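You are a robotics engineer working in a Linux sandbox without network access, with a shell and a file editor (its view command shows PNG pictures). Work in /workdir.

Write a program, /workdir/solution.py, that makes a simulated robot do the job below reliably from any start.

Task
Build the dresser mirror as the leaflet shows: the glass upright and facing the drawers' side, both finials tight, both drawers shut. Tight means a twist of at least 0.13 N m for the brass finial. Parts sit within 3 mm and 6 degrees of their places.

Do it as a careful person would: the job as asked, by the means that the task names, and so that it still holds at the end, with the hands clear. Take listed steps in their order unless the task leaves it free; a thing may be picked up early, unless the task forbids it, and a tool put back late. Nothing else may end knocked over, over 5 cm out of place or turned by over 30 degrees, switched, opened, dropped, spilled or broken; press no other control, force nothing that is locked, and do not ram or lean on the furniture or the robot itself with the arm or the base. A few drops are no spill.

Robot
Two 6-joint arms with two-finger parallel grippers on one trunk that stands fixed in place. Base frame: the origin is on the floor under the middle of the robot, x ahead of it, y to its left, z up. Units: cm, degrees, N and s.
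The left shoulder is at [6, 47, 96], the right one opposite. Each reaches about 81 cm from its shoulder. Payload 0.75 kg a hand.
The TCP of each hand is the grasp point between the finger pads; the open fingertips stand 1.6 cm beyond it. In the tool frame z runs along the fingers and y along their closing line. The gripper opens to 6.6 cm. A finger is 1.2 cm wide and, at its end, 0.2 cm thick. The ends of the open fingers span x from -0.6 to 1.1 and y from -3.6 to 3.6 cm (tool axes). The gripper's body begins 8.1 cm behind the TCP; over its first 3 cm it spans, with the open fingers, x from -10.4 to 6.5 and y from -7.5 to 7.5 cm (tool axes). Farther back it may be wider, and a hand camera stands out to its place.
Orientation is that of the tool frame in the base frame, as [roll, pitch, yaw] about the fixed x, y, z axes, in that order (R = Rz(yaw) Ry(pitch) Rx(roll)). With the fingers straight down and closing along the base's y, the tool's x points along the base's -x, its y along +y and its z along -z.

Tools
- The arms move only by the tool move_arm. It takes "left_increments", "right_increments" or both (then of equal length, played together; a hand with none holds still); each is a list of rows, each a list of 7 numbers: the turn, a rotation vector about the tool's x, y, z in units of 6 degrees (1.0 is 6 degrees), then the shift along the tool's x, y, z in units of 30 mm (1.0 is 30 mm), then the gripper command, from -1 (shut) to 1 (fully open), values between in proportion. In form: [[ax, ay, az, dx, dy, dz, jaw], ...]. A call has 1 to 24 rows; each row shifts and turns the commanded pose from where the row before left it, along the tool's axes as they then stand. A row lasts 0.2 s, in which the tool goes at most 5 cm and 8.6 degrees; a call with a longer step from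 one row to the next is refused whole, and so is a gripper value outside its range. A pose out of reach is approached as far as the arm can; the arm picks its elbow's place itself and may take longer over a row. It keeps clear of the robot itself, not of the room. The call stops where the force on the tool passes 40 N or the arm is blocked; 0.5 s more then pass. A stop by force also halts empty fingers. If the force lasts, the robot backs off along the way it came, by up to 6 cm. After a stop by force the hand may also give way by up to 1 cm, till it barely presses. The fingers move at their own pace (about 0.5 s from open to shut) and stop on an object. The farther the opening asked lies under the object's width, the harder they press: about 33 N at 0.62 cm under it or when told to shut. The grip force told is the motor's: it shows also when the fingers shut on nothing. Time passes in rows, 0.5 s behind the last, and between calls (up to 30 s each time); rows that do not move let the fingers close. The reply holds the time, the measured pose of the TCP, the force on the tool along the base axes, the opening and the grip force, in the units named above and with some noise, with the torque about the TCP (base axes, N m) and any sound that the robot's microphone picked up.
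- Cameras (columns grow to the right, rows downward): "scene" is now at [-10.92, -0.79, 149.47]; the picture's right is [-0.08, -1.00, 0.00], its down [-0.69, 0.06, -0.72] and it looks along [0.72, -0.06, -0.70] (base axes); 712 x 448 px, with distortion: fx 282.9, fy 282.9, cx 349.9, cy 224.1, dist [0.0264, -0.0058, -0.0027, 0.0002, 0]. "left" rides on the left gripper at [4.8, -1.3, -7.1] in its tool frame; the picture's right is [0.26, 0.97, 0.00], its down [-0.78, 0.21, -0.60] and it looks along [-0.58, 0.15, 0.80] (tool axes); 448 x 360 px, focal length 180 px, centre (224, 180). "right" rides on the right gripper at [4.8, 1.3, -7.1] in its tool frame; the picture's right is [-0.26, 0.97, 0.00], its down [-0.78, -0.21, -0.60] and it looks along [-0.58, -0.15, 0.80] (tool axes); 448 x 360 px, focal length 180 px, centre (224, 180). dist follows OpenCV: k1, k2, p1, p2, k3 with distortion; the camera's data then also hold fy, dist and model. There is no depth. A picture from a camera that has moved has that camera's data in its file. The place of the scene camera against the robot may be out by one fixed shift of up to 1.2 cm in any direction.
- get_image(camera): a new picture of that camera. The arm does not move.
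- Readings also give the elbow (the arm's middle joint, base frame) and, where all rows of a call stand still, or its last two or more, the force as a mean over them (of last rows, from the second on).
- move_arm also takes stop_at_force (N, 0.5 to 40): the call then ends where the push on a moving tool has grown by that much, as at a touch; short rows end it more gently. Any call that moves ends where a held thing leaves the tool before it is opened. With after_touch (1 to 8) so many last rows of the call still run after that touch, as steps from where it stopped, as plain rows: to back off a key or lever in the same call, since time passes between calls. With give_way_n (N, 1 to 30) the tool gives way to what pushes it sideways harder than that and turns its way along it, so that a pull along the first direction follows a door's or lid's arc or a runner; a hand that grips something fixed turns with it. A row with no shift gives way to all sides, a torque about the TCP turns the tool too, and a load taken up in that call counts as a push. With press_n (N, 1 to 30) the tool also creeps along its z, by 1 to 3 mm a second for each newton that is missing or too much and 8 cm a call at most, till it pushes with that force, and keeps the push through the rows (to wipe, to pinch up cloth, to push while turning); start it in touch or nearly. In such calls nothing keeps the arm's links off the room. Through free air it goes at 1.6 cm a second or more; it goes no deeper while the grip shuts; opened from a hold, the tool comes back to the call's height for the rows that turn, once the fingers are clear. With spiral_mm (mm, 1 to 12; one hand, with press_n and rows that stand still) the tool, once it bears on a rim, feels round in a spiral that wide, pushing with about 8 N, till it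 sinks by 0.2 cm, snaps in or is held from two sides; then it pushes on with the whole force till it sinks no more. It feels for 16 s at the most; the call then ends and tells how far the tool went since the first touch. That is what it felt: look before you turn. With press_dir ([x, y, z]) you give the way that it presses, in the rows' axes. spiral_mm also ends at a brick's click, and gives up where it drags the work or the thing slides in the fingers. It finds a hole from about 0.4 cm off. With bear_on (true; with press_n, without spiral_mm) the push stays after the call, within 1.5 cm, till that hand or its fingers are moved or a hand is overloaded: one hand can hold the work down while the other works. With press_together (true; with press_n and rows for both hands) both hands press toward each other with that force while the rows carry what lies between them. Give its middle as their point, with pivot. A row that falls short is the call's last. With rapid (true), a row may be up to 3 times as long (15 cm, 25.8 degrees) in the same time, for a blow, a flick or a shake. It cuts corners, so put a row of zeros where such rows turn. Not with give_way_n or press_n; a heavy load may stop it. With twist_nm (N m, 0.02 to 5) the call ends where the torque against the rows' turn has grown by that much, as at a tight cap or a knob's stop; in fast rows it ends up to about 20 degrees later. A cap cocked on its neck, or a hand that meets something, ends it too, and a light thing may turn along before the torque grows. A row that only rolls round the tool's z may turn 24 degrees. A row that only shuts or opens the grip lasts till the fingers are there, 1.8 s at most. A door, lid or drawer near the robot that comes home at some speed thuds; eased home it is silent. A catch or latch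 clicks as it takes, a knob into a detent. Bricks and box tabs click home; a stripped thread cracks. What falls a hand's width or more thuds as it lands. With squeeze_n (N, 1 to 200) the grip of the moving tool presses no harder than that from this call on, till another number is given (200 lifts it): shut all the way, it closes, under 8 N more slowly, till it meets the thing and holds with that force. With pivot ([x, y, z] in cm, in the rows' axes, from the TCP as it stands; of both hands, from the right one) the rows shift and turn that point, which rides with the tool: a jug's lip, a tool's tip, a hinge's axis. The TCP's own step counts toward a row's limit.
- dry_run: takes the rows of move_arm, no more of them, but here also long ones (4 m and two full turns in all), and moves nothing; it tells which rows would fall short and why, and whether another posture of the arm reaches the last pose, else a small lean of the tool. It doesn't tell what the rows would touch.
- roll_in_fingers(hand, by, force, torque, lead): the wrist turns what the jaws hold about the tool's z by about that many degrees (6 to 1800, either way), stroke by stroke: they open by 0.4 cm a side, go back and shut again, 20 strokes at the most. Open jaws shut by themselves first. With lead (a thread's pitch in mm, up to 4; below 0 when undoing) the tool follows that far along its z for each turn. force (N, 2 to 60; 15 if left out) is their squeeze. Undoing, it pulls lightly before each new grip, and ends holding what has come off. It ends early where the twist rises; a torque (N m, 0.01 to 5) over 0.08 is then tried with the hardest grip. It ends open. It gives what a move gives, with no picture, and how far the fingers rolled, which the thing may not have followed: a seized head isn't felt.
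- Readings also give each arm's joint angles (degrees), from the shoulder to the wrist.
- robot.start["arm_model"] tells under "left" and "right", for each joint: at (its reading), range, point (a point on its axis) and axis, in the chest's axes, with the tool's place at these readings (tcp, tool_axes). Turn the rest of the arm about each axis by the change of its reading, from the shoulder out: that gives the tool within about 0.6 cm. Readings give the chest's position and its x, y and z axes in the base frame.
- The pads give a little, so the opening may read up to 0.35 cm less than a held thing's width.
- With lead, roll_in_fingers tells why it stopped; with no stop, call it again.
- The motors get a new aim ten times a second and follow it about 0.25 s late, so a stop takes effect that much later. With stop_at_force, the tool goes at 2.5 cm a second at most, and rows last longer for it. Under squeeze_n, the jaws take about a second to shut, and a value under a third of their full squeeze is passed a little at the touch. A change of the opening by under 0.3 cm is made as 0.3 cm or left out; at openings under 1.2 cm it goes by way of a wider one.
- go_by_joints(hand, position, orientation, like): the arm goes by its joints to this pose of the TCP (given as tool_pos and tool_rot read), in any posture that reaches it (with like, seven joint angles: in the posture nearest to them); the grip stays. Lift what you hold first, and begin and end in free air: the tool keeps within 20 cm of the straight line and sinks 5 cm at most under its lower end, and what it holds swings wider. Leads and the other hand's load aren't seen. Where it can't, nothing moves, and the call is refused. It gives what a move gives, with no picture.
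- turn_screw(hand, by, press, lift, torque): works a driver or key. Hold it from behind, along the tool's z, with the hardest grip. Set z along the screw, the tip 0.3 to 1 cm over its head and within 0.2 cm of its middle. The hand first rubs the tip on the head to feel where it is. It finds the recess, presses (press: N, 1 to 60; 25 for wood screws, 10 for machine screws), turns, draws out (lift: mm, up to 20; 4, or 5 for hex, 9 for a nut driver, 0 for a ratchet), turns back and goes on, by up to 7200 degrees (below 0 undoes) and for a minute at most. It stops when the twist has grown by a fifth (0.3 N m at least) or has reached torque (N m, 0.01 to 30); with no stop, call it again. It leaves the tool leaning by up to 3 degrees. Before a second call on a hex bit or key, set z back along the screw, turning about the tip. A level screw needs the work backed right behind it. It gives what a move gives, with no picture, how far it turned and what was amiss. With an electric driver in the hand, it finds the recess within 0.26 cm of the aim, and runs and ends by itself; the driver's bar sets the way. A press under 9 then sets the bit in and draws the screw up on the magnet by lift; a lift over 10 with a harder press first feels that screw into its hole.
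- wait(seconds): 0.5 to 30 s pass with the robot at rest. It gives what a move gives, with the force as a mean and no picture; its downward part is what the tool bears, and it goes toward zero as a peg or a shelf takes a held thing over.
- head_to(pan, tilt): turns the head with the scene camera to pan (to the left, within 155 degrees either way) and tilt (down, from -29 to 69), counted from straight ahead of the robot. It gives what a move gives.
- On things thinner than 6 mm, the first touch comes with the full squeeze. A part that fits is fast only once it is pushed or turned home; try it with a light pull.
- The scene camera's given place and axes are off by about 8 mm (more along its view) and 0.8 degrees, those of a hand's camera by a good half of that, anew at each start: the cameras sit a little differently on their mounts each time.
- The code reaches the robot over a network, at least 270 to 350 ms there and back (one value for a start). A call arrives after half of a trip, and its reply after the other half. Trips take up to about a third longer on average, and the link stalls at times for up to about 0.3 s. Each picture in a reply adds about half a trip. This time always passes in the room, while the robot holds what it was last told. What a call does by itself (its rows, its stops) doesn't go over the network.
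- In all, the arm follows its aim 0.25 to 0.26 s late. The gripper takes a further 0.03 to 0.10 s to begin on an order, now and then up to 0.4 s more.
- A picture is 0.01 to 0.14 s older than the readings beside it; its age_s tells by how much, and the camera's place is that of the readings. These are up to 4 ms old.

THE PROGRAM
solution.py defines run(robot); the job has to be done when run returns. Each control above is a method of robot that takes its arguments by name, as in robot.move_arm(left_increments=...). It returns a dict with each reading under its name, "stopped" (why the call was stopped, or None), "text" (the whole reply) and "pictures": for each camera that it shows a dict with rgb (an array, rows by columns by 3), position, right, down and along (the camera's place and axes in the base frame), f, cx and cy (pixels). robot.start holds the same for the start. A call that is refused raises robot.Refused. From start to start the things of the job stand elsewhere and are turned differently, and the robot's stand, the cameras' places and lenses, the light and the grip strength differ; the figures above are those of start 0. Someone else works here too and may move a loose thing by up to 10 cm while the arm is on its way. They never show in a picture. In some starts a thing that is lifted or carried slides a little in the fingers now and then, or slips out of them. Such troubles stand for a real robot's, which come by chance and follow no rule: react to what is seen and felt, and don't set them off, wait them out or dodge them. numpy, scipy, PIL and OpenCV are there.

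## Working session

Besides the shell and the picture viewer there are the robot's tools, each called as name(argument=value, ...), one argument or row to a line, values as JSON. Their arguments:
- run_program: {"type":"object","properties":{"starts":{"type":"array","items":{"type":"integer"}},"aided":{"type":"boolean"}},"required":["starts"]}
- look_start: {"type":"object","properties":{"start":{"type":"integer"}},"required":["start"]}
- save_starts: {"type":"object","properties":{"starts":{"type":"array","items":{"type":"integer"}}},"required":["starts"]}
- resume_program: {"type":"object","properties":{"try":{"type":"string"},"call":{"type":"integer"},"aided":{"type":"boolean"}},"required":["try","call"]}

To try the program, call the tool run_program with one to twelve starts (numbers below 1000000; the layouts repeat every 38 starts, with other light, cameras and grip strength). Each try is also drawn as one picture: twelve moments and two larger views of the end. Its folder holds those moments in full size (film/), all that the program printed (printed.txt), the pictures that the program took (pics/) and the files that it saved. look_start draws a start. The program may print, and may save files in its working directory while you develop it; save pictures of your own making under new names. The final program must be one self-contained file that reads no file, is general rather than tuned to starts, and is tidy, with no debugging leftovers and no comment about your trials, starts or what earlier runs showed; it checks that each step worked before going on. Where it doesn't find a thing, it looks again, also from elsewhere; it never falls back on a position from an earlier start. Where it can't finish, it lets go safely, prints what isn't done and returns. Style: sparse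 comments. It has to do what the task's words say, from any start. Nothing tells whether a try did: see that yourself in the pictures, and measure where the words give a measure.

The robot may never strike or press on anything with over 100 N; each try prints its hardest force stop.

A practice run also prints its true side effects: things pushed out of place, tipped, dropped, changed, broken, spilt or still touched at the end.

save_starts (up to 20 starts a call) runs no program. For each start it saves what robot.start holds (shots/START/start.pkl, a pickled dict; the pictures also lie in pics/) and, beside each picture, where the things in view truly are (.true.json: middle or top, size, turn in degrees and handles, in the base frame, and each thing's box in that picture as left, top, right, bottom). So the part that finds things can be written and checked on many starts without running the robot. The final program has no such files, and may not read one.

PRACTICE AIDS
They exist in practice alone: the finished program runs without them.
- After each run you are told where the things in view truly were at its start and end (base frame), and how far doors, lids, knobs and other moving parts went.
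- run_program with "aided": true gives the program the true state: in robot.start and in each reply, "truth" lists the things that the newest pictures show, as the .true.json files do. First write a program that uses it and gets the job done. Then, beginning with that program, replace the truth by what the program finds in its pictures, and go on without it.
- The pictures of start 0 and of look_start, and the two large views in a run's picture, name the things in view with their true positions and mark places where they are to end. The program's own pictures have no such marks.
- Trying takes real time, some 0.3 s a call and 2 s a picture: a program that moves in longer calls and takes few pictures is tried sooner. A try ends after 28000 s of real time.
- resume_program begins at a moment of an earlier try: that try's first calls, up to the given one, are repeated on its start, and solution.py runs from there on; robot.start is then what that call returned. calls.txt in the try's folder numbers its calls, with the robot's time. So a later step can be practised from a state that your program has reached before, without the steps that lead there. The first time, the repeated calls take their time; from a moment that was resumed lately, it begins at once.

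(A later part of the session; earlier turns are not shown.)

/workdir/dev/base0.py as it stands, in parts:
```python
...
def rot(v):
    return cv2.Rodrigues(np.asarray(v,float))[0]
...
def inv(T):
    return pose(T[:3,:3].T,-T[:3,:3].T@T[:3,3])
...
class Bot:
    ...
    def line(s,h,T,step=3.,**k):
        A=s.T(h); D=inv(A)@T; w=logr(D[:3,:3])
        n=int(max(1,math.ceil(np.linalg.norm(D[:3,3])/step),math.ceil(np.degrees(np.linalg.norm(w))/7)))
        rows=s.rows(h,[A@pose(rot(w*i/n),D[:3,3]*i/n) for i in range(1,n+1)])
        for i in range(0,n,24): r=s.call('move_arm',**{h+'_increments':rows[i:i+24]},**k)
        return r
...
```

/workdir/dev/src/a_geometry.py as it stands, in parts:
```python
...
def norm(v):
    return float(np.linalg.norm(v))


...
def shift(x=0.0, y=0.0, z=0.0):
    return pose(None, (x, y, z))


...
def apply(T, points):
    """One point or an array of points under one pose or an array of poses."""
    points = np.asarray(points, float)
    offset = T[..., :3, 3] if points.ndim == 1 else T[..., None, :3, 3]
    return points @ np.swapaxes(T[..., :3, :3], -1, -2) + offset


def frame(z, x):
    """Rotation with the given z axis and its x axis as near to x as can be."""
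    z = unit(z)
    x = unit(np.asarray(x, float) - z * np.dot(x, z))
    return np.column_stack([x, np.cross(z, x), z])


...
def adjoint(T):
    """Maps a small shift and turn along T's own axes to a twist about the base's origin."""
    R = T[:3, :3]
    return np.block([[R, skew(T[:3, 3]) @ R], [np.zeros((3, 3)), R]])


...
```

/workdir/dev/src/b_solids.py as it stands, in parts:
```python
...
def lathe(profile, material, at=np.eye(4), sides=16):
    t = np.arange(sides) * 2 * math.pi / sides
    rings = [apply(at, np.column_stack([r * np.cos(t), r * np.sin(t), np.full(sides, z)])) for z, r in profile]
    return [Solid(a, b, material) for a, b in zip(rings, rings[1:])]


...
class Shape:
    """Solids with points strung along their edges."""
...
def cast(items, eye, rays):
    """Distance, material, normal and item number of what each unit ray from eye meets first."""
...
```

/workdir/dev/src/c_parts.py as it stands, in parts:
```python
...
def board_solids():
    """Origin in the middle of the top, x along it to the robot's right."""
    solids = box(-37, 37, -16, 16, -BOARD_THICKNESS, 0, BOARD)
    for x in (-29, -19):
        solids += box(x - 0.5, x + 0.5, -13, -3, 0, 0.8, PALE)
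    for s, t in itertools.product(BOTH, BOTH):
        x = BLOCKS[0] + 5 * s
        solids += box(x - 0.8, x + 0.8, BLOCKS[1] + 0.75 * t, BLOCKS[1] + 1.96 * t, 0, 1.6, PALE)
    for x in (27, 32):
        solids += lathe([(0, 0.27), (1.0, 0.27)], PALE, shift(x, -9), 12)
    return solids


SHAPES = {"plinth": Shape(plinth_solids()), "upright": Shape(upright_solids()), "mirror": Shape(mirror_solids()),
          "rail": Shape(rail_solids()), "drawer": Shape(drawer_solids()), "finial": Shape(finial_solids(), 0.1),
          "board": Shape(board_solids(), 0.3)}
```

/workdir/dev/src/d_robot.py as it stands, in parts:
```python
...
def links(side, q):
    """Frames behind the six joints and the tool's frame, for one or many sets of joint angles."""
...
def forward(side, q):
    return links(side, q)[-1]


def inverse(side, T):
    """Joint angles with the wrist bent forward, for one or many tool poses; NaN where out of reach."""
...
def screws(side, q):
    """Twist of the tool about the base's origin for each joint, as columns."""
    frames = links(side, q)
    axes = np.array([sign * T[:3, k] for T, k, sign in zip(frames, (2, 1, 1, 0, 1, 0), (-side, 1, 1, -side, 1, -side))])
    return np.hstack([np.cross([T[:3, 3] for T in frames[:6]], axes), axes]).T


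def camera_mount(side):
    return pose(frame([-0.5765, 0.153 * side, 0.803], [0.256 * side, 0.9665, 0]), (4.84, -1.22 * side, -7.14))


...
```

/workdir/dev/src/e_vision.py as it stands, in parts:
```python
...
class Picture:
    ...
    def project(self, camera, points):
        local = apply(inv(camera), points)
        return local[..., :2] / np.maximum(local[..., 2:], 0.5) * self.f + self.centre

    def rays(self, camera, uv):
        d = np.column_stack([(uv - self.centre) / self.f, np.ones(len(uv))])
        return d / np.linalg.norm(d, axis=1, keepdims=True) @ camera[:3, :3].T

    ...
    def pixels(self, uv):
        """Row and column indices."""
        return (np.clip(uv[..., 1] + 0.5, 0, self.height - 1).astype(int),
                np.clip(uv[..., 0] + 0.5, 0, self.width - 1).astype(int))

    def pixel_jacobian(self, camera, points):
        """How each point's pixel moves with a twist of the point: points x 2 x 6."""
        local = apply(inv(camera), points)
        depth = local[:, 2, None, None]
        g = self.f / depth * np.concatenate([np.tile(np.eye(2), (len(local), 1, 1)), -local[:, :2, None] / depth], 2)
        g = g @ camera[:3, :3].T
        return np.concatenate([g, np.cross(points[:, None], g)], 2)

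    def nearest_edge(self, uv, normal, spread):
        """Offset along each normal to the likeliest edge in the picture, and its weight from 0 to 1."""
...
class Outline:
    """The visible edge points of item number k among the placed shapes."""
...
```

```bash
cd /workdir/dev/src; cat > f_belief.py <<'E'
# ---------------------------------------------------------------- what is known, and how well

def spread6(cm, degrees):
    return np.concatenate([np.broadcast_to(cm, 3), np.broadcast_to(degrees, 3) * DEG])


class Belief:
    """Joint covariance of the nodes, which keep their own means."""

    def __init__(self):
        self.P, self.nodes = np.zeros((0, 0)), []

    def enrol(self, node, sd):
        n = len(self.P)
        self.P = np.pad(self.P, (0, len(sd)))
        self.P[n:, n:] = np.diag(np.square(sd))
        self.nodes.append(node)
        return slice(n, n + len(sd))

    def save(self):
        return self.P.copy(), [node.mean for node in self.nodes]

    def restore(self, saved, step=None):
        self.P = saved[0].copy()
        for node, mean in zip(self.nodes, saved[1]):
            node.mean = mean
            if step is not None:
                node.nudge(step[node.slot])

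    def remap(self, slot, rows, noise=0):
        """The errors in slot become rows times all errors, plus new noise."""
        F = np.eye(len(self.P))
        F[slot] = rows
        self.P = F @ self.P @ F.T
        self.P[slot, slot] += noise

    def select(self, slot):
        return np.eye(len(self.P))[slot]


class Frame:
    """An uncertain pose on a parent, or in the base frame."""

    def __init__(self, belief, parent, mean, sd):
        self.belief, self.parent, self.mean = belief, parent, mean
        self.slot = belief.enrol(self, sd)

    def pose(self):
        return self.parent.pose() @ self.mean if self.parent else self.mean

    def jacobian(self):
        own = adjoint(self.pose()) @ self.belief.select(self.slot)
        return own + self.parent.jacobian() if self.parent else own

    def nudge(self, d):
        self.mean = self.mean @ pose(rot(d[3:]), d[:3])

    def attach(self, parent):
        T = self.pose()
        self.belief.remap(self.slot, adjoint(inv(T)) @ (self.jacobian() - parent.jacobian()))
        self.parent, self.mean = parent, inv(parent.pose()) @ T

    def loosen(self, sd, axes=np.eye(4), keep=np.ones(6)):
        """Adds doubt along axes given in the frame itself; where keep is 0 the old doubt is dropped."""
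        A = adjoint(axes)
        rows = A @ np.diag(keep) @ adjoint(inv(axes)) @ self.belief.select(self.slot)
        self.belief.remap(self.slot, rows, A @ np.diag(np.square(sd)) @ A.T)

    def reset(self, parent, mean, sd, axes=np.eye(4)):
        self.parent, self.mean = parent, mean
        self.loosen(sd, axes, np.zeros(6))


class Joints:
    """An arm's true tool pose: its readings plus lasting and passing errors of the joints."""

    LASTING = np.radians([1.3, 0.4, 0.6, 2.8, 1.0, 2.5])
    PASSING = np.radians([0.12, 0.12, 0.2, 0.25, 0.25, 0.25])

    def __init__(self, belief, side):
        self.belief, self.side, self.mean, self.read = belief, side, np.zeros(12), None
        self.slot = belief.enrol(self, np.concatenate([self.LASTING, self.PASSING]))

    def error(self):
        return self.mean[:6] + self.mean[6:]

    def angles(self):
        return self.read + self.error()

    def pose(self):
        return forward(self.side, self.angles())

    def jacobian(self):
        return np.tile(screws(self.side, self.angles()), 2) @ self.belief.select(self.slot)

    def nudge(self, d):
        self.mean = self.mean + d

    def take_reading(self, q):
        if self.read is not None:
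            fade = math.exp(-np.abs(q - self.read).sum() / (60 * DEG))
            keep = np.repeat([1, fade], 6)
            noise = np.concatenate([np.zeros(6), self.PASSING ** 2 * (1 - fade ** 2)])
            self.belief.remap(self.slot, keep[:, None] * self.belief.select(self.slot), np.diag(noise))
            self.mean = self.mean * keep
        self.read = q


class Fit:
    """Moves the belief to where the outlines of some frames lie on the edges of one picture."""

    def __init__(self, picture, camera, placed, frames):
        self.picture, self.camera, self.placed, self.belief = picture, camera, placed, camera.belief
        self.saved, self.frames, self.support = self.belief.save(), frames, {}
        self.step = np.zeros(len(self.belief.P))
        self.trace()
        if self.outlines and self.search():
            self.trace()
        for spread in (2.0, 1.3, 0.9):
            self.refine(spread)
        self.trace()
        for spread in (0.9, 0.7, 0.7):
            information = self.refine(spread)
        P = self.belief.P @ np.linalg.inv(np.eye(len(self.step)) + information @ self.belief.P)
        self.belief.P = (P + P.T) / 2

    def undo(self):
        self.belief.restore(self.saved)

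    def trace(self):
        frames, items = self.placed()
        C = self.camera.pose()
        found = {f: Outline(self.picture, C, items, frames.index(f)) for f in self.frames}
        self.outlines = {f: o for f, o in found.items() if len(o.points) >= 8}

    def linearise(self, f):
        C, points = self.camera.pose(), apply(f.pose(), self.outlines[f].points)
        return (points, self.picture.project(C, points), self.picture.pixel_jacobian(C, points),
                f.jacobian() - self.camera.jacobian())

    def search(self):
        """Random search along the directions in which the doubt moves the outlines by a pixel or more."""
        rng = np.random.default_rng(0)
        values, vectors = np.linalg.eigh(self.belief.P)
        root = vectors * np.sqrt(np.maximum(values, 0))
        shares = np.sqrt([len(o.points) for o in self.outlines.values()])
        columns = []
        for (f, o), share in zip(self.outlines.items(), shares / shares.sum()):
            _, uv, G, D = self.linearise(f)
            i = rng.permutation(len(uv))[:int(300 * share) + 1]
            columns.append((uv[i], G[i] @ D @ root, o.direction[i]))
        uv, A, direction = [np.concatenate(c) for c in zip(*columns)]
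        _, sizes, axes = np.linalg.svd(A.reshape(-1, A.shape[2]) / math.sqrt(len(uv)), full_matrices=False)
        if sizes[0] < 1.2:
            return False
        axes = axes[:8][sizes[:8] > 0.4]
        A = (A @ axes.T).astype(np.float32)

        def score(z):
            rows, cols = self.picture.pixels(uv + np.tensordot(z.astype(np.float32), A, (1, 2)))
            return self.picture.edge_maps[direction, rows, cols].mean(1) - 0.003 * (z ** 2).sum(1)

        z = 1.2 * rng.normal(size=(5000, len(axes)))
        for width in (0.4, 0.25, 0.15, 0.08, 0.04):
            z = z[np.argsort(-score(z))[:40]]
            z = np.vstack([z, np.repeat(z, 30, 0) + width * rng.normal(size=(1200, len(axes)))])
        self.step = root @ axes.T @ z[score(z).argmax()]
        self.belief.restore(self.saved, self.step)
        return True

    def refine(self, spread):
        n, C = len(self.step), self.camera.pose()
        information, pull, self.support = np.zeros((n, n)), np.zeros(n), {}
        for f, o in self.outlines.items():
            points, uv, G, D = self.linearise(f)
            J = np.einsum("ni,nij->nj", o.normal, G)
            offset, weight = self.picture.nearest_edge(uv, o.normal, spread)
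            clear = np.where(o.materials[:, 0] != o.materials[:, 1], 1, 0.3)
            self.support[f] = (np.average(weight > 0.15, weights=clear), clear.sum())
            JW = J.T * weight / (1 + (1.5 * offset / spread) ** 2) / spread ** 2
            # The edges of one part share their errors, so many points must not make it too sure.
            middle = points.mean(0)
            distance = norm(middle - C[:3, 3])
            shared = adjoint(pose(C[:3, :3], middle)) * spread6(distance * np.array([0.2, 0.2, 0.45]) / self.picture.f, 0.12)
            damping = np.linalg.inv(np.eye(6) + JW @ J @ shared @ shared.T)
            information += D.T @ damping @ JW @ J @ D
            pull += D.T @ damping @ JW @ (offset + J @ D @ self.step)
        P = self.belief.P
        self.step = P @ np.linalg.solve(np.eye(n) + information @ P, pull)
        self.belief.restore(self.saved, self.step)
        return information


E
cd ..; cat > lib.py <<'E'
import sys,glob,pickle,json,time,os
import numpy as np
np.set_printoptions(precision=2,suppress=True,linewidth=200)
def load(g,upto='z'):
    for f in sorted(glob.glob('/workdir/dev/src/*.py')):
        if os.path.basename(f)[0]<=upto: exec(compile(open(f).read(),f,'exec'),g)
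def tile(ims,cols,out='/tmp/m.png'):
    import cv2
    H=max(i.shape[0] for i in ims); W=max(i.shape[1] for i in ims)
    ims=[cv2.copyMakeBorder(i,0,H-i.shape[0],0,W-i.shape[1],0) for i in ims]
    while len(ims)%cols: ims.append(np.zeros_like(ims[0]))
    cv2.imwrite(out,np.vstack([np.hstack(ims[i:i+cols]) for i in range(0,len(ims),cols)]))
def alltruth(s):
    out={}
    for c in ('scene','left','right'):
        for t in json.load(open(f'/workdir/shots/{s}/pics/000_{c}.true.json'))['things']: out[t['name'],tuple(t['centre'])]=t
    return list(out.values())
E
cat > /tmp/t1.py <<'E'
import sys; sys.path.insert(0,'/workdir/dev')
from lib import *; load(globals(),'f')
def truth_items(tr):
    out=[]; by=[t for t in tr if 'board' in t['name']]; byaw=by[0]['yaw']*DEG
    for t in tr:
        n=t['name'].split()[-1]; c=np.array(t['centre'],float); B=pose(rot(Z*t['yaw']*DEG),[c[0],c[1],74.9])
        if n in('plinth','rail','mirror','board'): out.append((n,B))
        if n=='drawer' and t['tilt']==0: out.append((n,B@shift(0,-3.25,0)))
        if n=='upright': out.append((n,pose(frame(rot(Z*byaw)@-X,Z),c)@shift(z=-8.45)))
    return out
def draw(pic,C,items,ks,scale=2):
    im=cv2.resize((255*(pic.rgb/255.)**.75).astype(np.uint8)[...,::-1],None,fx=scale,fy=scale,interpolation=cv2.INTER_CUBIC).copy()
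    for k in ks:
        o=Outline(pic,C,items,k)
        for u in (pic.project(C,apply(items[k][1],o.points))+.5)*scale-.5: cv2.circle(im,(int(round(u[0]*8)),int(round(u[1]*8))),5,(0,255,0),-1,cv2.LINE_AA,3)
    return im
class W:
    def __init__(s,st,tr):
        s.b=b=Belief(); s.j={h:Joints(b,d) for h,d in SIDES.items()}
        s.cam={h:Frame(b,s.j[h],camera_mount(d),spread6(.3,.45)) for h,d in SIDES.items()}
        s.cam['scene']=Frame(b,None,Picture(st['pictures']['scene']).told,spread6([.7,.7,1],.7))
        s.f={h:{k:Frame(b,s.j[h],np.eye(4),spread6([1e-3,.02,1e-3],1e-3)) for k in BOTH} for h in SIDES}
        s.parts=[]
        for n,T in truth_items(tr):
            f=Frame(b,None,T,spread6([.04,.04,.03],[.1,.1,.3]) if n!='upright' else spread6([.03,.1,.1],[.4,.1,.1])); f.kind=n; s.parts.append(f)
        s.take(st)
    def take(s,r):
        s.w={}
        for h,d in SIDES.items():
            q=np.radians(np.delete(r[h+'_joint angles'],2)); qq=inverse(d,pose(Rotation.from_euler('xyz',r[h+'_tool_rot'],degrees=True).as_matrix(),r[h+'_tool_pos']))
            s.j[h].take_reading(qq if np.abs(qq-q).max()<.03 else q)
            for k in BOTH: s.f[h][k].mean=shift(y=k*r[h+'_grip_width']/2)
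    def placed(s):
        fr=list(s.parts); it=[(SHAPES[p.kind],p.pose()) for p in s.parts]
        for h,d in SIDES.items():
            for k in BOTH: fr+=[s.f[h][k],None]; it+=[(FINGERS[k],s.f[h][k].pose()),(KNUCKLES[k],s.f[h][k].pose())]
            L=links(d,s.j[h].angles()); fr+=[None,None]; it+=[(HAND_SHAPE,L[-1]),(FOREARM_SHAPE,L[3])]
        return fr,it
if __name__=='__main__':
    out=[]; ims=[]
    for s in range(38):
        st=pickle.load(open(f'/workdir/shots/{s}/start.pkl','rb')); w=W(st,alltruth(s)); t0=time.time(); msg=''
        for c in ('scene','left','right'):
            pic=Picture(st['pictures'][c])
            if c!='scene':
                F=Fit(pic,w.cam[c],w.placed,list(w.f[c].values())); msg+=' F'+str(np.array([v[0] for v in F.support.values()]))
            F=Fit(pic,w.cam[c],w.placed,w.parts); msg+=' '+c[0]+' '+' '.join(f'{f.kind[0]}{v[0]*100:.0f}' for f,v in F.support.items() if v[1]>15)
            out.append((s,c,st['pictures'][c],w.cam[c].pose(),[(p.kind,p.pose()) for p in w.parts],[(None,T) for sh,T in w.placed()[1]]))
            if s in (3,20): ims.append(draw(pic,w.cam[c].pose(),w.placed()[1],range(len(w.parts)),1.5 if c!='scene' else 1.2))
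        print(s,round(time.time()-t0,1),msg)
    pickle.dump(out,open('/tmp/fits.pkl','wb')); tile(ims,3)
E
OMP_NUM_THREADS=1 python3 /tmp/t1.py
```

```text
0 0.6  s p98 u92 d96 u96 d87 r94 b95 F[0.89 0.95] l p85 u83 d83 u85 d87 b98 F[0.86 0.83] r p91 u92 u97 d92 m97 r97 b96
1 0.5  s p86 u89 d95 u96 d93 m97 r97 b99 F[0.89 0.88] l p91 u98 d99 u96 d94 r100 b98 F[0.9  0.86] r p62 d92 m93 r99 b95
2 0.6  s p81 u89 d91 u94 d80 m98 r97 b94 F[0.87 0.88] l p72 u95 d94 u92 d82 r98 b98 F[0.97 0.87] r p66 u78 u76 d70 m91 r95 b86
3 0.6  s p86 u91 d100 u93 d87 m90 r94 b96 F[0.83 0.88] l p86 u85 d82 u95 r69 b93 F[0.92 0.87] r p57 u76 d97 u79 d66 m93 r95 b96
4 0.6  s p94 u93 d87 u95 d98 m93 r94 b96 F[0.87 0.9 ] l p78 u98 d90 u91 d89 r28 b99 F[0.88 0.93] r p88 u96 d94 u92 d95 m97 r98 b95
5 0.6  s p93 u86 u95 d88 r69 b94 F[0.89 0.88] l p77 u95 d89 u88 d83 b92 F[0.86 0.89] r p76 u69 u67 d85 m95 r98 b95
6 0.6  s p89 u91 d94 u95 d90 m93 r96 b94 F[0.88 1.  ] l p86 u96 d96 u88 d93 b98 F[0.86 0.89] r p96 u96 u98 d94 m97 r100 b96
7 0.6  s p87 u91 d91 u88 d96 r98 b97 F[0.89 0.88] l p82 u94 d89 u94 d90 m88 r95 b98 F[0.86 0.85] r p63 d79 m92 r95 b94
8 0.5  s p83 u95 d100 u99 d88 m97 r94 b94 F[0.89 0.93] l p79 u97 d98 u95 d86 b96 F[0.93 0.89] r p66 u84 d93 m97 r98 b96
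9 0.6  s p89 u99 d98 u98 d98 m94 r97 b95 F[0.89 0.9 ] l p76 u95 d89 u93 d76 r100 b96 F[0.86 0.93] r p87 u98 d98 m98 r99 b94
10 0.6  s p83 u89 d92 u92 d87 m94 r92 b95 F[0.89 0.9 ] l p87 u93 d96 u95 d98 r100 b95 F[0.9  0.87] r p88 d80 d97 m94 r99 b96
11 0.5  s p90 u94 d88 u97 d99 m99 r98 b96 F[0.93 0.88] l p87 u96 d96 u98 d94 r100 b99 F[0.86 0.91] r p72 d91 m93 r98 b95
12 0.6  s p87 u88 d98 u89 d91 m92 r99 b96 F[0.88 0.9 ] l p90 u95 d90 u93 d82 r99 b98 F[0.97 0.84] r p71 d81 u87 d91 m95 r99 b92
13 0.5  s p89 u95 d99 u93 d98 m94 r99 b96 F[0.84 0.9 ] l p77 u96 d98 u95 d87 r100 b99 F[0.86 0.91] r p94 d68 m91 r99 b94
14 0.6  s p88 u95 d90 u98 d90 m98 r95 b98 F[0.89 0.88] l p67 u96 d87 u93 d32 r35 b99 F[0.91 0.91] r p61 d52 m92 r98 b96
15 0.6  s p90 u97 d94 u99 d99 r97 b96 F[0.88 0.87] l p85 u89 d96 u91 d73 b97 F[0.9  0.89] r p88 d94 m98 r99 b93
16 0.6  s p93 u86 d100 u90 d90 m99 r99 b92 F[0.62 0.95] l p93 u97 d100 u97 d95 r99 b95 F[0.88 0.92] r p77 u72 d96 u92 d83 m95 r96 b93
17 0.6  s p72 u91 d94 u93 d92 m93 r98 b95 F[0.89 0.88] l p74 u78 d75 u65 d82 r90 b86 F[0.86 0.91] r p86 d98 m94 r97 b95
18 0.6  s p83 u87 u97 d91 m97 r99 b95 F[0.85 0.88] l p78 u95 d98 u98 d88 b95 F[0.9  0.87] r p67 u59 u79 d92 m96 r98 b90
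19 0.6  s p96 u91 d100 u96 d89 m98 r100 b97 F[0.96 0.88] l p93 u96 d96 u93 d79 r97 b98 F[0.86 0.89] r p90 u89 d90 u89 d82 m93 r99 b94
20 0.7  s p94 u95 d97 u97 d92 m92 r98 b96 F[0.85 0.9 ] l p87 u93 d95 u92 d93 b95 F[0.56 0.88] r p85 d90 m94 r99 b95
21 0.5  s p89 u90 d86 u94 d89 m90 r96 b94 F[0.92 0.9 ] l p95 u99 d92 u100 d91 r97 b98 F[0.86 0.89] r p88 u70 d100 u90 d95 m96 r98 b88
22 0.6  s p89 u87 d88 u85 d88 m94 r96 b96 F[0.87 0.93] l p94 u92 d89 u91 d86 m86 r100 b97 F[0.95 0.89] r p94 u85 d89 u82 d95 m95 r100 b96
23 0.6  s p87 u89 d91 u93 d99 m96 r99 b94 F[0.89 0.86] l p92 u99 d93 u97 d92 r99 b100 F[0.9  0.91] r p95 u76 d99 m95 r100 b95
24 0.6  s p82 u97 d87 u95 d97 m97 r97 b95 F[0.86 0.93] l p93 u98 d94 u97 d99 r99 b99 F[0.86 0.87] r p89 d82 m96 r99 b93
25 0.6  s p91 u88 d91 u98 d90 m97 r93 b95 F[0.89 0.91] l p55 u94 d95 u99 r98 b99 F[0.9  0.85] r p68 d85 m96 r88 b93
26 0.6  s p98 u76 u78 d83 r90 b91 F[0.87 0.91] l p68 u90 d82 u93 d80 r99 b92 F[0.86 0.93] r d96 m97 r99 b97
27 0.6  s p91 u96 d95 u98 d95 m100 r97 b94 F[0.84 0.88] l p86 u96 d91 u98 d94 r95 b92 F[0.88 0.87] r p89 u91 d96 u94 d87 m95 r97 b92
28 0.5  s p89 u88 d96 u94 d92 r94 b92 F[0.88 0.88] l p80 u96 d90 u91 d75 r87 b97 F[0.86 0.89] r p75 d67 m99 r98 b94
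29 0.5  s p89 u90 d96 u90 d86 r98 b96 F[0.91 0.95] l p87 u86 d88 u89 d73 r98 b95 F[0.86 0.9 ] r p73 d93 m99 r99 b94
30 0.5  s p96 u94 d88 u96 d93 m99 r95 b96 F[0.93 0.92] l p94 u97 d99 u100 d96 r100 b95 F[0.86 0.85] r p86 d97 d92 m96 r99 b95
31 0.5  s p79 u95 u94 d90 m95 r96 b99 F[0.91 0.86] l p65 u95 u97 d84 r99 b97 F[0.86 0.92] r p64 d88 m95 r96 b98
32 0.6  s p80 u92 d85 u96 d89 m97 r95 b95 F[0.84 0.88] l p87 u95 d94 u93 d83 r90 b89 F[0.86 0.85] r p75 u92 u98 d91 m97 r92 b93
33 0.5  s p86 u87 d90 u93 d95 r98 b94 F[0.89 0.88] l p75 u91 d94 u97 b96 F[0.86 0.85] r p63 d58 m93 r99 b94
34 0.5  s p91 u94 u96 d96 m97 r99 b95 F[0.95 0.9 ] l p81 u99 u96 d96 r99 b100 F[0.93 0.87] r p75 u71 d64 m94 r99 b94
35 0.5  s p85 u99 d90 u100 d92 m94 r94 b95 F[0.96 0.92] l p95 u97 d99 u99 d96 m98 r99 b97 F[0.93 0.89] r p93 d96 u90 d92 m99 r98 b96
36 0.5  s p98 u84 d93 u81 d91 m86 r99 b96 F[0.93 0.93] l p82 u98 d93 u99 d82 r91 b97 F[0.88 0.87] r p48 u85 d77 m94 r99 b96
37 0.5  s p97 u93 d91 u96 d93 m96 r97 b95 F[0.87 0.86] l p98 u93 d91 u95 d95 b88 F[0.9  0.83] r p94 d93 m93 r99 b93
```

View /tmp/m.png

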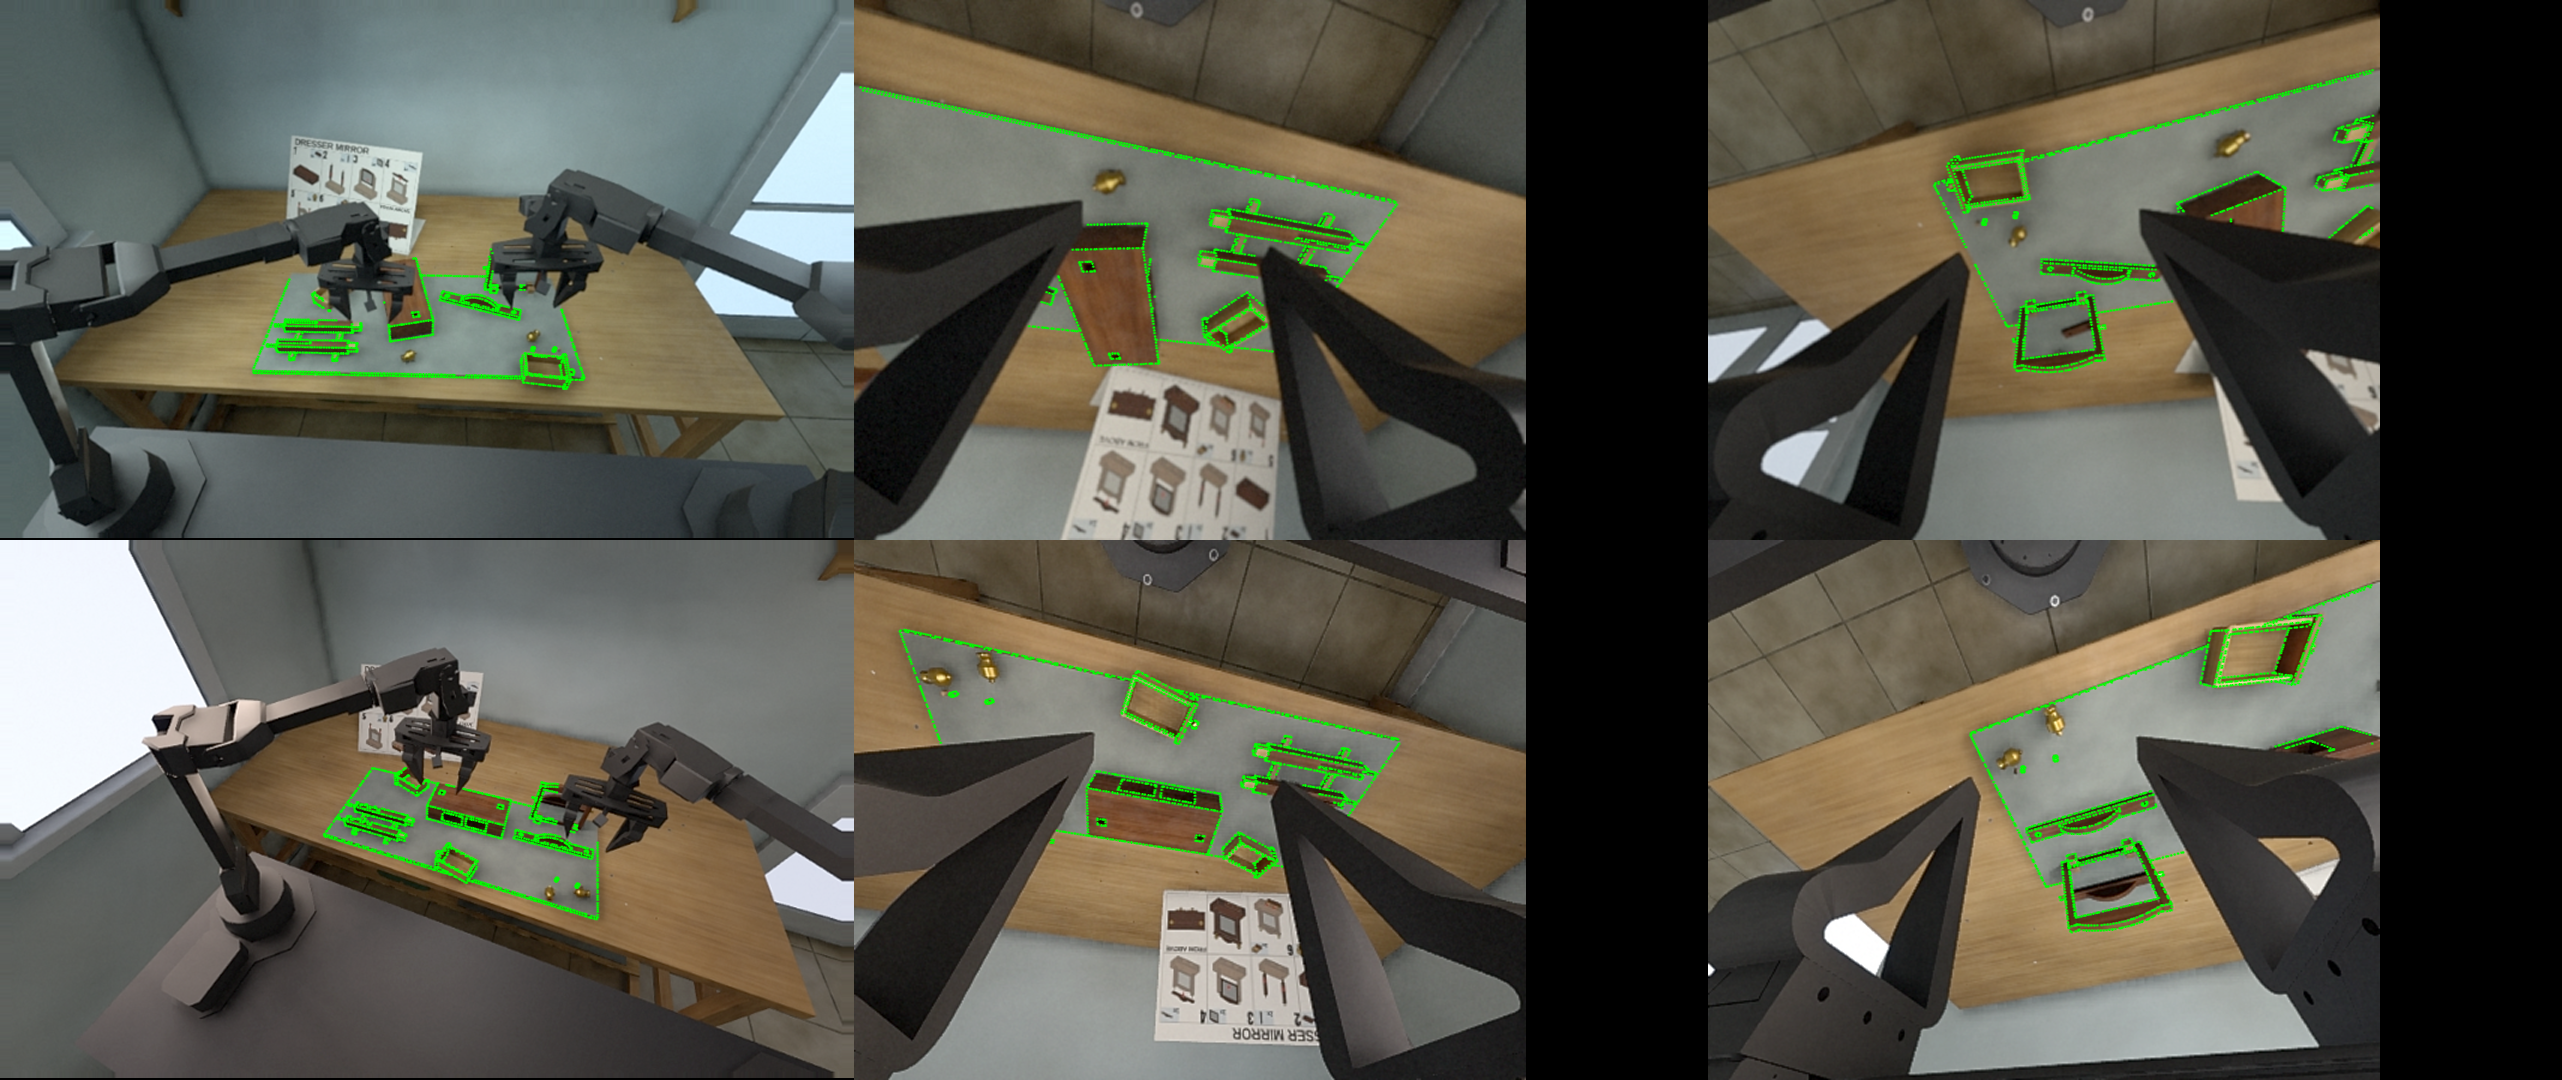

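```bash
cd /workdir/dev; sed -i 's/for x in (27, 32)/for x in (27, 33)/' src/c_parts.py; cat > /tmp/t2.py <<'E'
import sys; sys.path.insert(0,'/workdir/dev')
from lib import *; load(globals(),'f')
fits=pickle.load(open('/tmp/fits.pkl','rb'))
acc=[]; S={}
gx,gy=np.meshgrid(np.arange(-95,95,.2),np.arange(70,-40,-.2))
data=[]
for s,c,p,C,parts,allT in fits:
    pic=Picture(p); B=[T for k,T in parts if k=='board'][0]
    if c=='scene':
        uv=pic.project(C,apply(B,np.stack([gx,gy,0*gx-.9],-1).reshape(-1,3))).reshape(*gx.shape,2).astype(np.float32)
        acc.append(cv2.remap(pic.rgb,uv,None,cv2.INTER_LINEAR))
    rob=[x for h in SIDES for x in (FINGERS[-1],KNUCKLES[-1],FINGERS[1],KNUCKLES[1],HAND_SHAPE,FOREARM_SHAPE)]
    items=[(SHAPES[k],T) for k,T in parts]+[(sh,T) for sh,(_,T) in zip(rob,allT[len(parts):])]
    items.append((Shape(box(-60,60,-19,16,-3,-.9,TABLE),50),B))
    for t in alltruth(s):
        if 'finial' in t['name']: items.append((Shape(lathe([(-.7,.5),(0,.8),(.7,.5)],BRASS),5),shift(*t['centre'])))
    v,u=np.mgrid[:pic.height,:pic.width]; d,m,n,o=cast(items,C[:3,3],pic.rays(C,np.column_stack([u.ravel(),v.ravel()]).astype(float)))
    m=m.reshape(u.shape); core=(ndimage.minimum_filter(m,3)==ndimage.maximum_filter(m,3))
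    white=np.median(pic.smooth[(m==BOARD)&core],0)
    for k in range(1,9):
        px=pic.smooth[(m==k)&core]
        if len(px): data.append((s,c,k,white,px[np.random.permutation(len(px))[:600]]))
pickle.dump(data,open('/tmp/col.pkl','wb'))
im=np.median(acc,0).astype(np.uint8)[...,::-1].copy(); im=cv2.resize((255*(im/255.)**.7).astype(np.uint8),None,fx=2,fy=2)
for x in range(-90,91,10): cv2.line(im,((x+95)*10,0),((x+95)*10,1100),(0,255,255),1); cv2.putText(im,str(x),((x+95)*10,12),0,.4,(0,255,255))
for y in range(-30,70,10): cv2.line(im,(0,(70-y)*10),(1900,(70-y)*10),(0,255,255),1); cv2.putText(im,str(y),(0,(70-y)*10),0,.4,(0,255,255))
cv2.imwrite('/tmp/m1.png',im)
ims=[]
for k in range(1,9):
    px=np.vstack([d[4]/d[3] for d in data if d[2]==k]); L=np.log(px+.04); a=L[:,0]-L[:,1]; b=L[:,1]-L[:,2]; l=L.mean(1)
    print(k,len(px),'a',np.percentile(a,[5,25,50,75,95]),'b',np.percentile(b,[5,25,50,75,95]),'l',np.percentile(l,[5,25,50,75,95]))
    for x,y,r in ((b,a,[[-.3,1.7],[-.3,1.2]]),(l,a+b,[[-3,1.5],[-.5,2.5]])):
        H=np.histogram2d(x,y,100,r)[0]; H=cv2.resize((255*(H/H.max())**.4).astype(np.uint8)[::-1],None,fx=3,fy=3,interpolation=0); cv2.putText(H,str(k),(5,20),0,.7,255); ims.append(H)
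tile(ims[::2]+ims[1::2],4)
print('white',np.percentile([d[3] for d in data],[0,10,50,90,100],axis=0), np.percentile([d[3]/d[3][1] for d in data],[0,10,50,90,100],axis=0))
E
OMP_NUM_THREADS=1 python3 /tmp/t2.py
```

```text
1 68400 a [0.34 0.48 0.53 0.59 0.71] b [0.18 0.32 0.41 0.51 0.72] l [-1.63 -1.17 -0.68 -0.51 -0.33]
2 67805 a [0.24 0.27 0.3  0.34 0.48] b [0.31 0.41 0.47 0.58 0.91] l [-1.15 -0.57 -0.25 -0.06  0.22]
3 7607 a [0.13 0.21 0.27 0.31 0.41] b [0.31 0.59 0.85 1.14 1.53] l [-1.22 -0.79 -0.38  0.12  0.58]
4 68400 a [-0.03 -0.01 -0.    0.01  0.04] b [-0.02 -0.01 -0.    0.01  0.04] l [-0.37 -0.08  0.04  0.12  0.22]
5 68400 a [0.26 0.28 0.29 0.3  0.33] b [0.3  0.36 0.4  0.43 0.49] l [-0.39 -0.19 -0.1  -0.01  0.11]
6 17495 a [0.41 0.55 0.64 0.73 0.91] b [0.09 0.27 0.37 0.47 0.64] l [-2.81 -2.44 -2.07 -1.67 -1.24]
7 33228 a [-0.05 -0.03 -0.02  0.15  0.6 ] b [-0.03 -0.01  0.    0.1   0.36] l [-2.32 -0.61 -0.19 -0.1  -0.01]
8 68400 a [-0.07 -0.01  0.04  0.09  0.29] b [-0.14 -0.06 -0.02  0.04  0.39] l [-2.3  -1.77 -1.24 -0.52  0.39]
white [[ 64.78  64.09  54.95]
 [ 81.67  86.25  74.19]
 [101.22 105.72  95.27]
 [124.11 126.99 113.15]
 [137.72 147.9  140.58]] [[0.86 1.   0.81]
 [0.93 1.   0.86]
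 [0.97 1.   0.9 ]
 [1.01 1.   0.95]
 [1.07 1.   0.99]]
```

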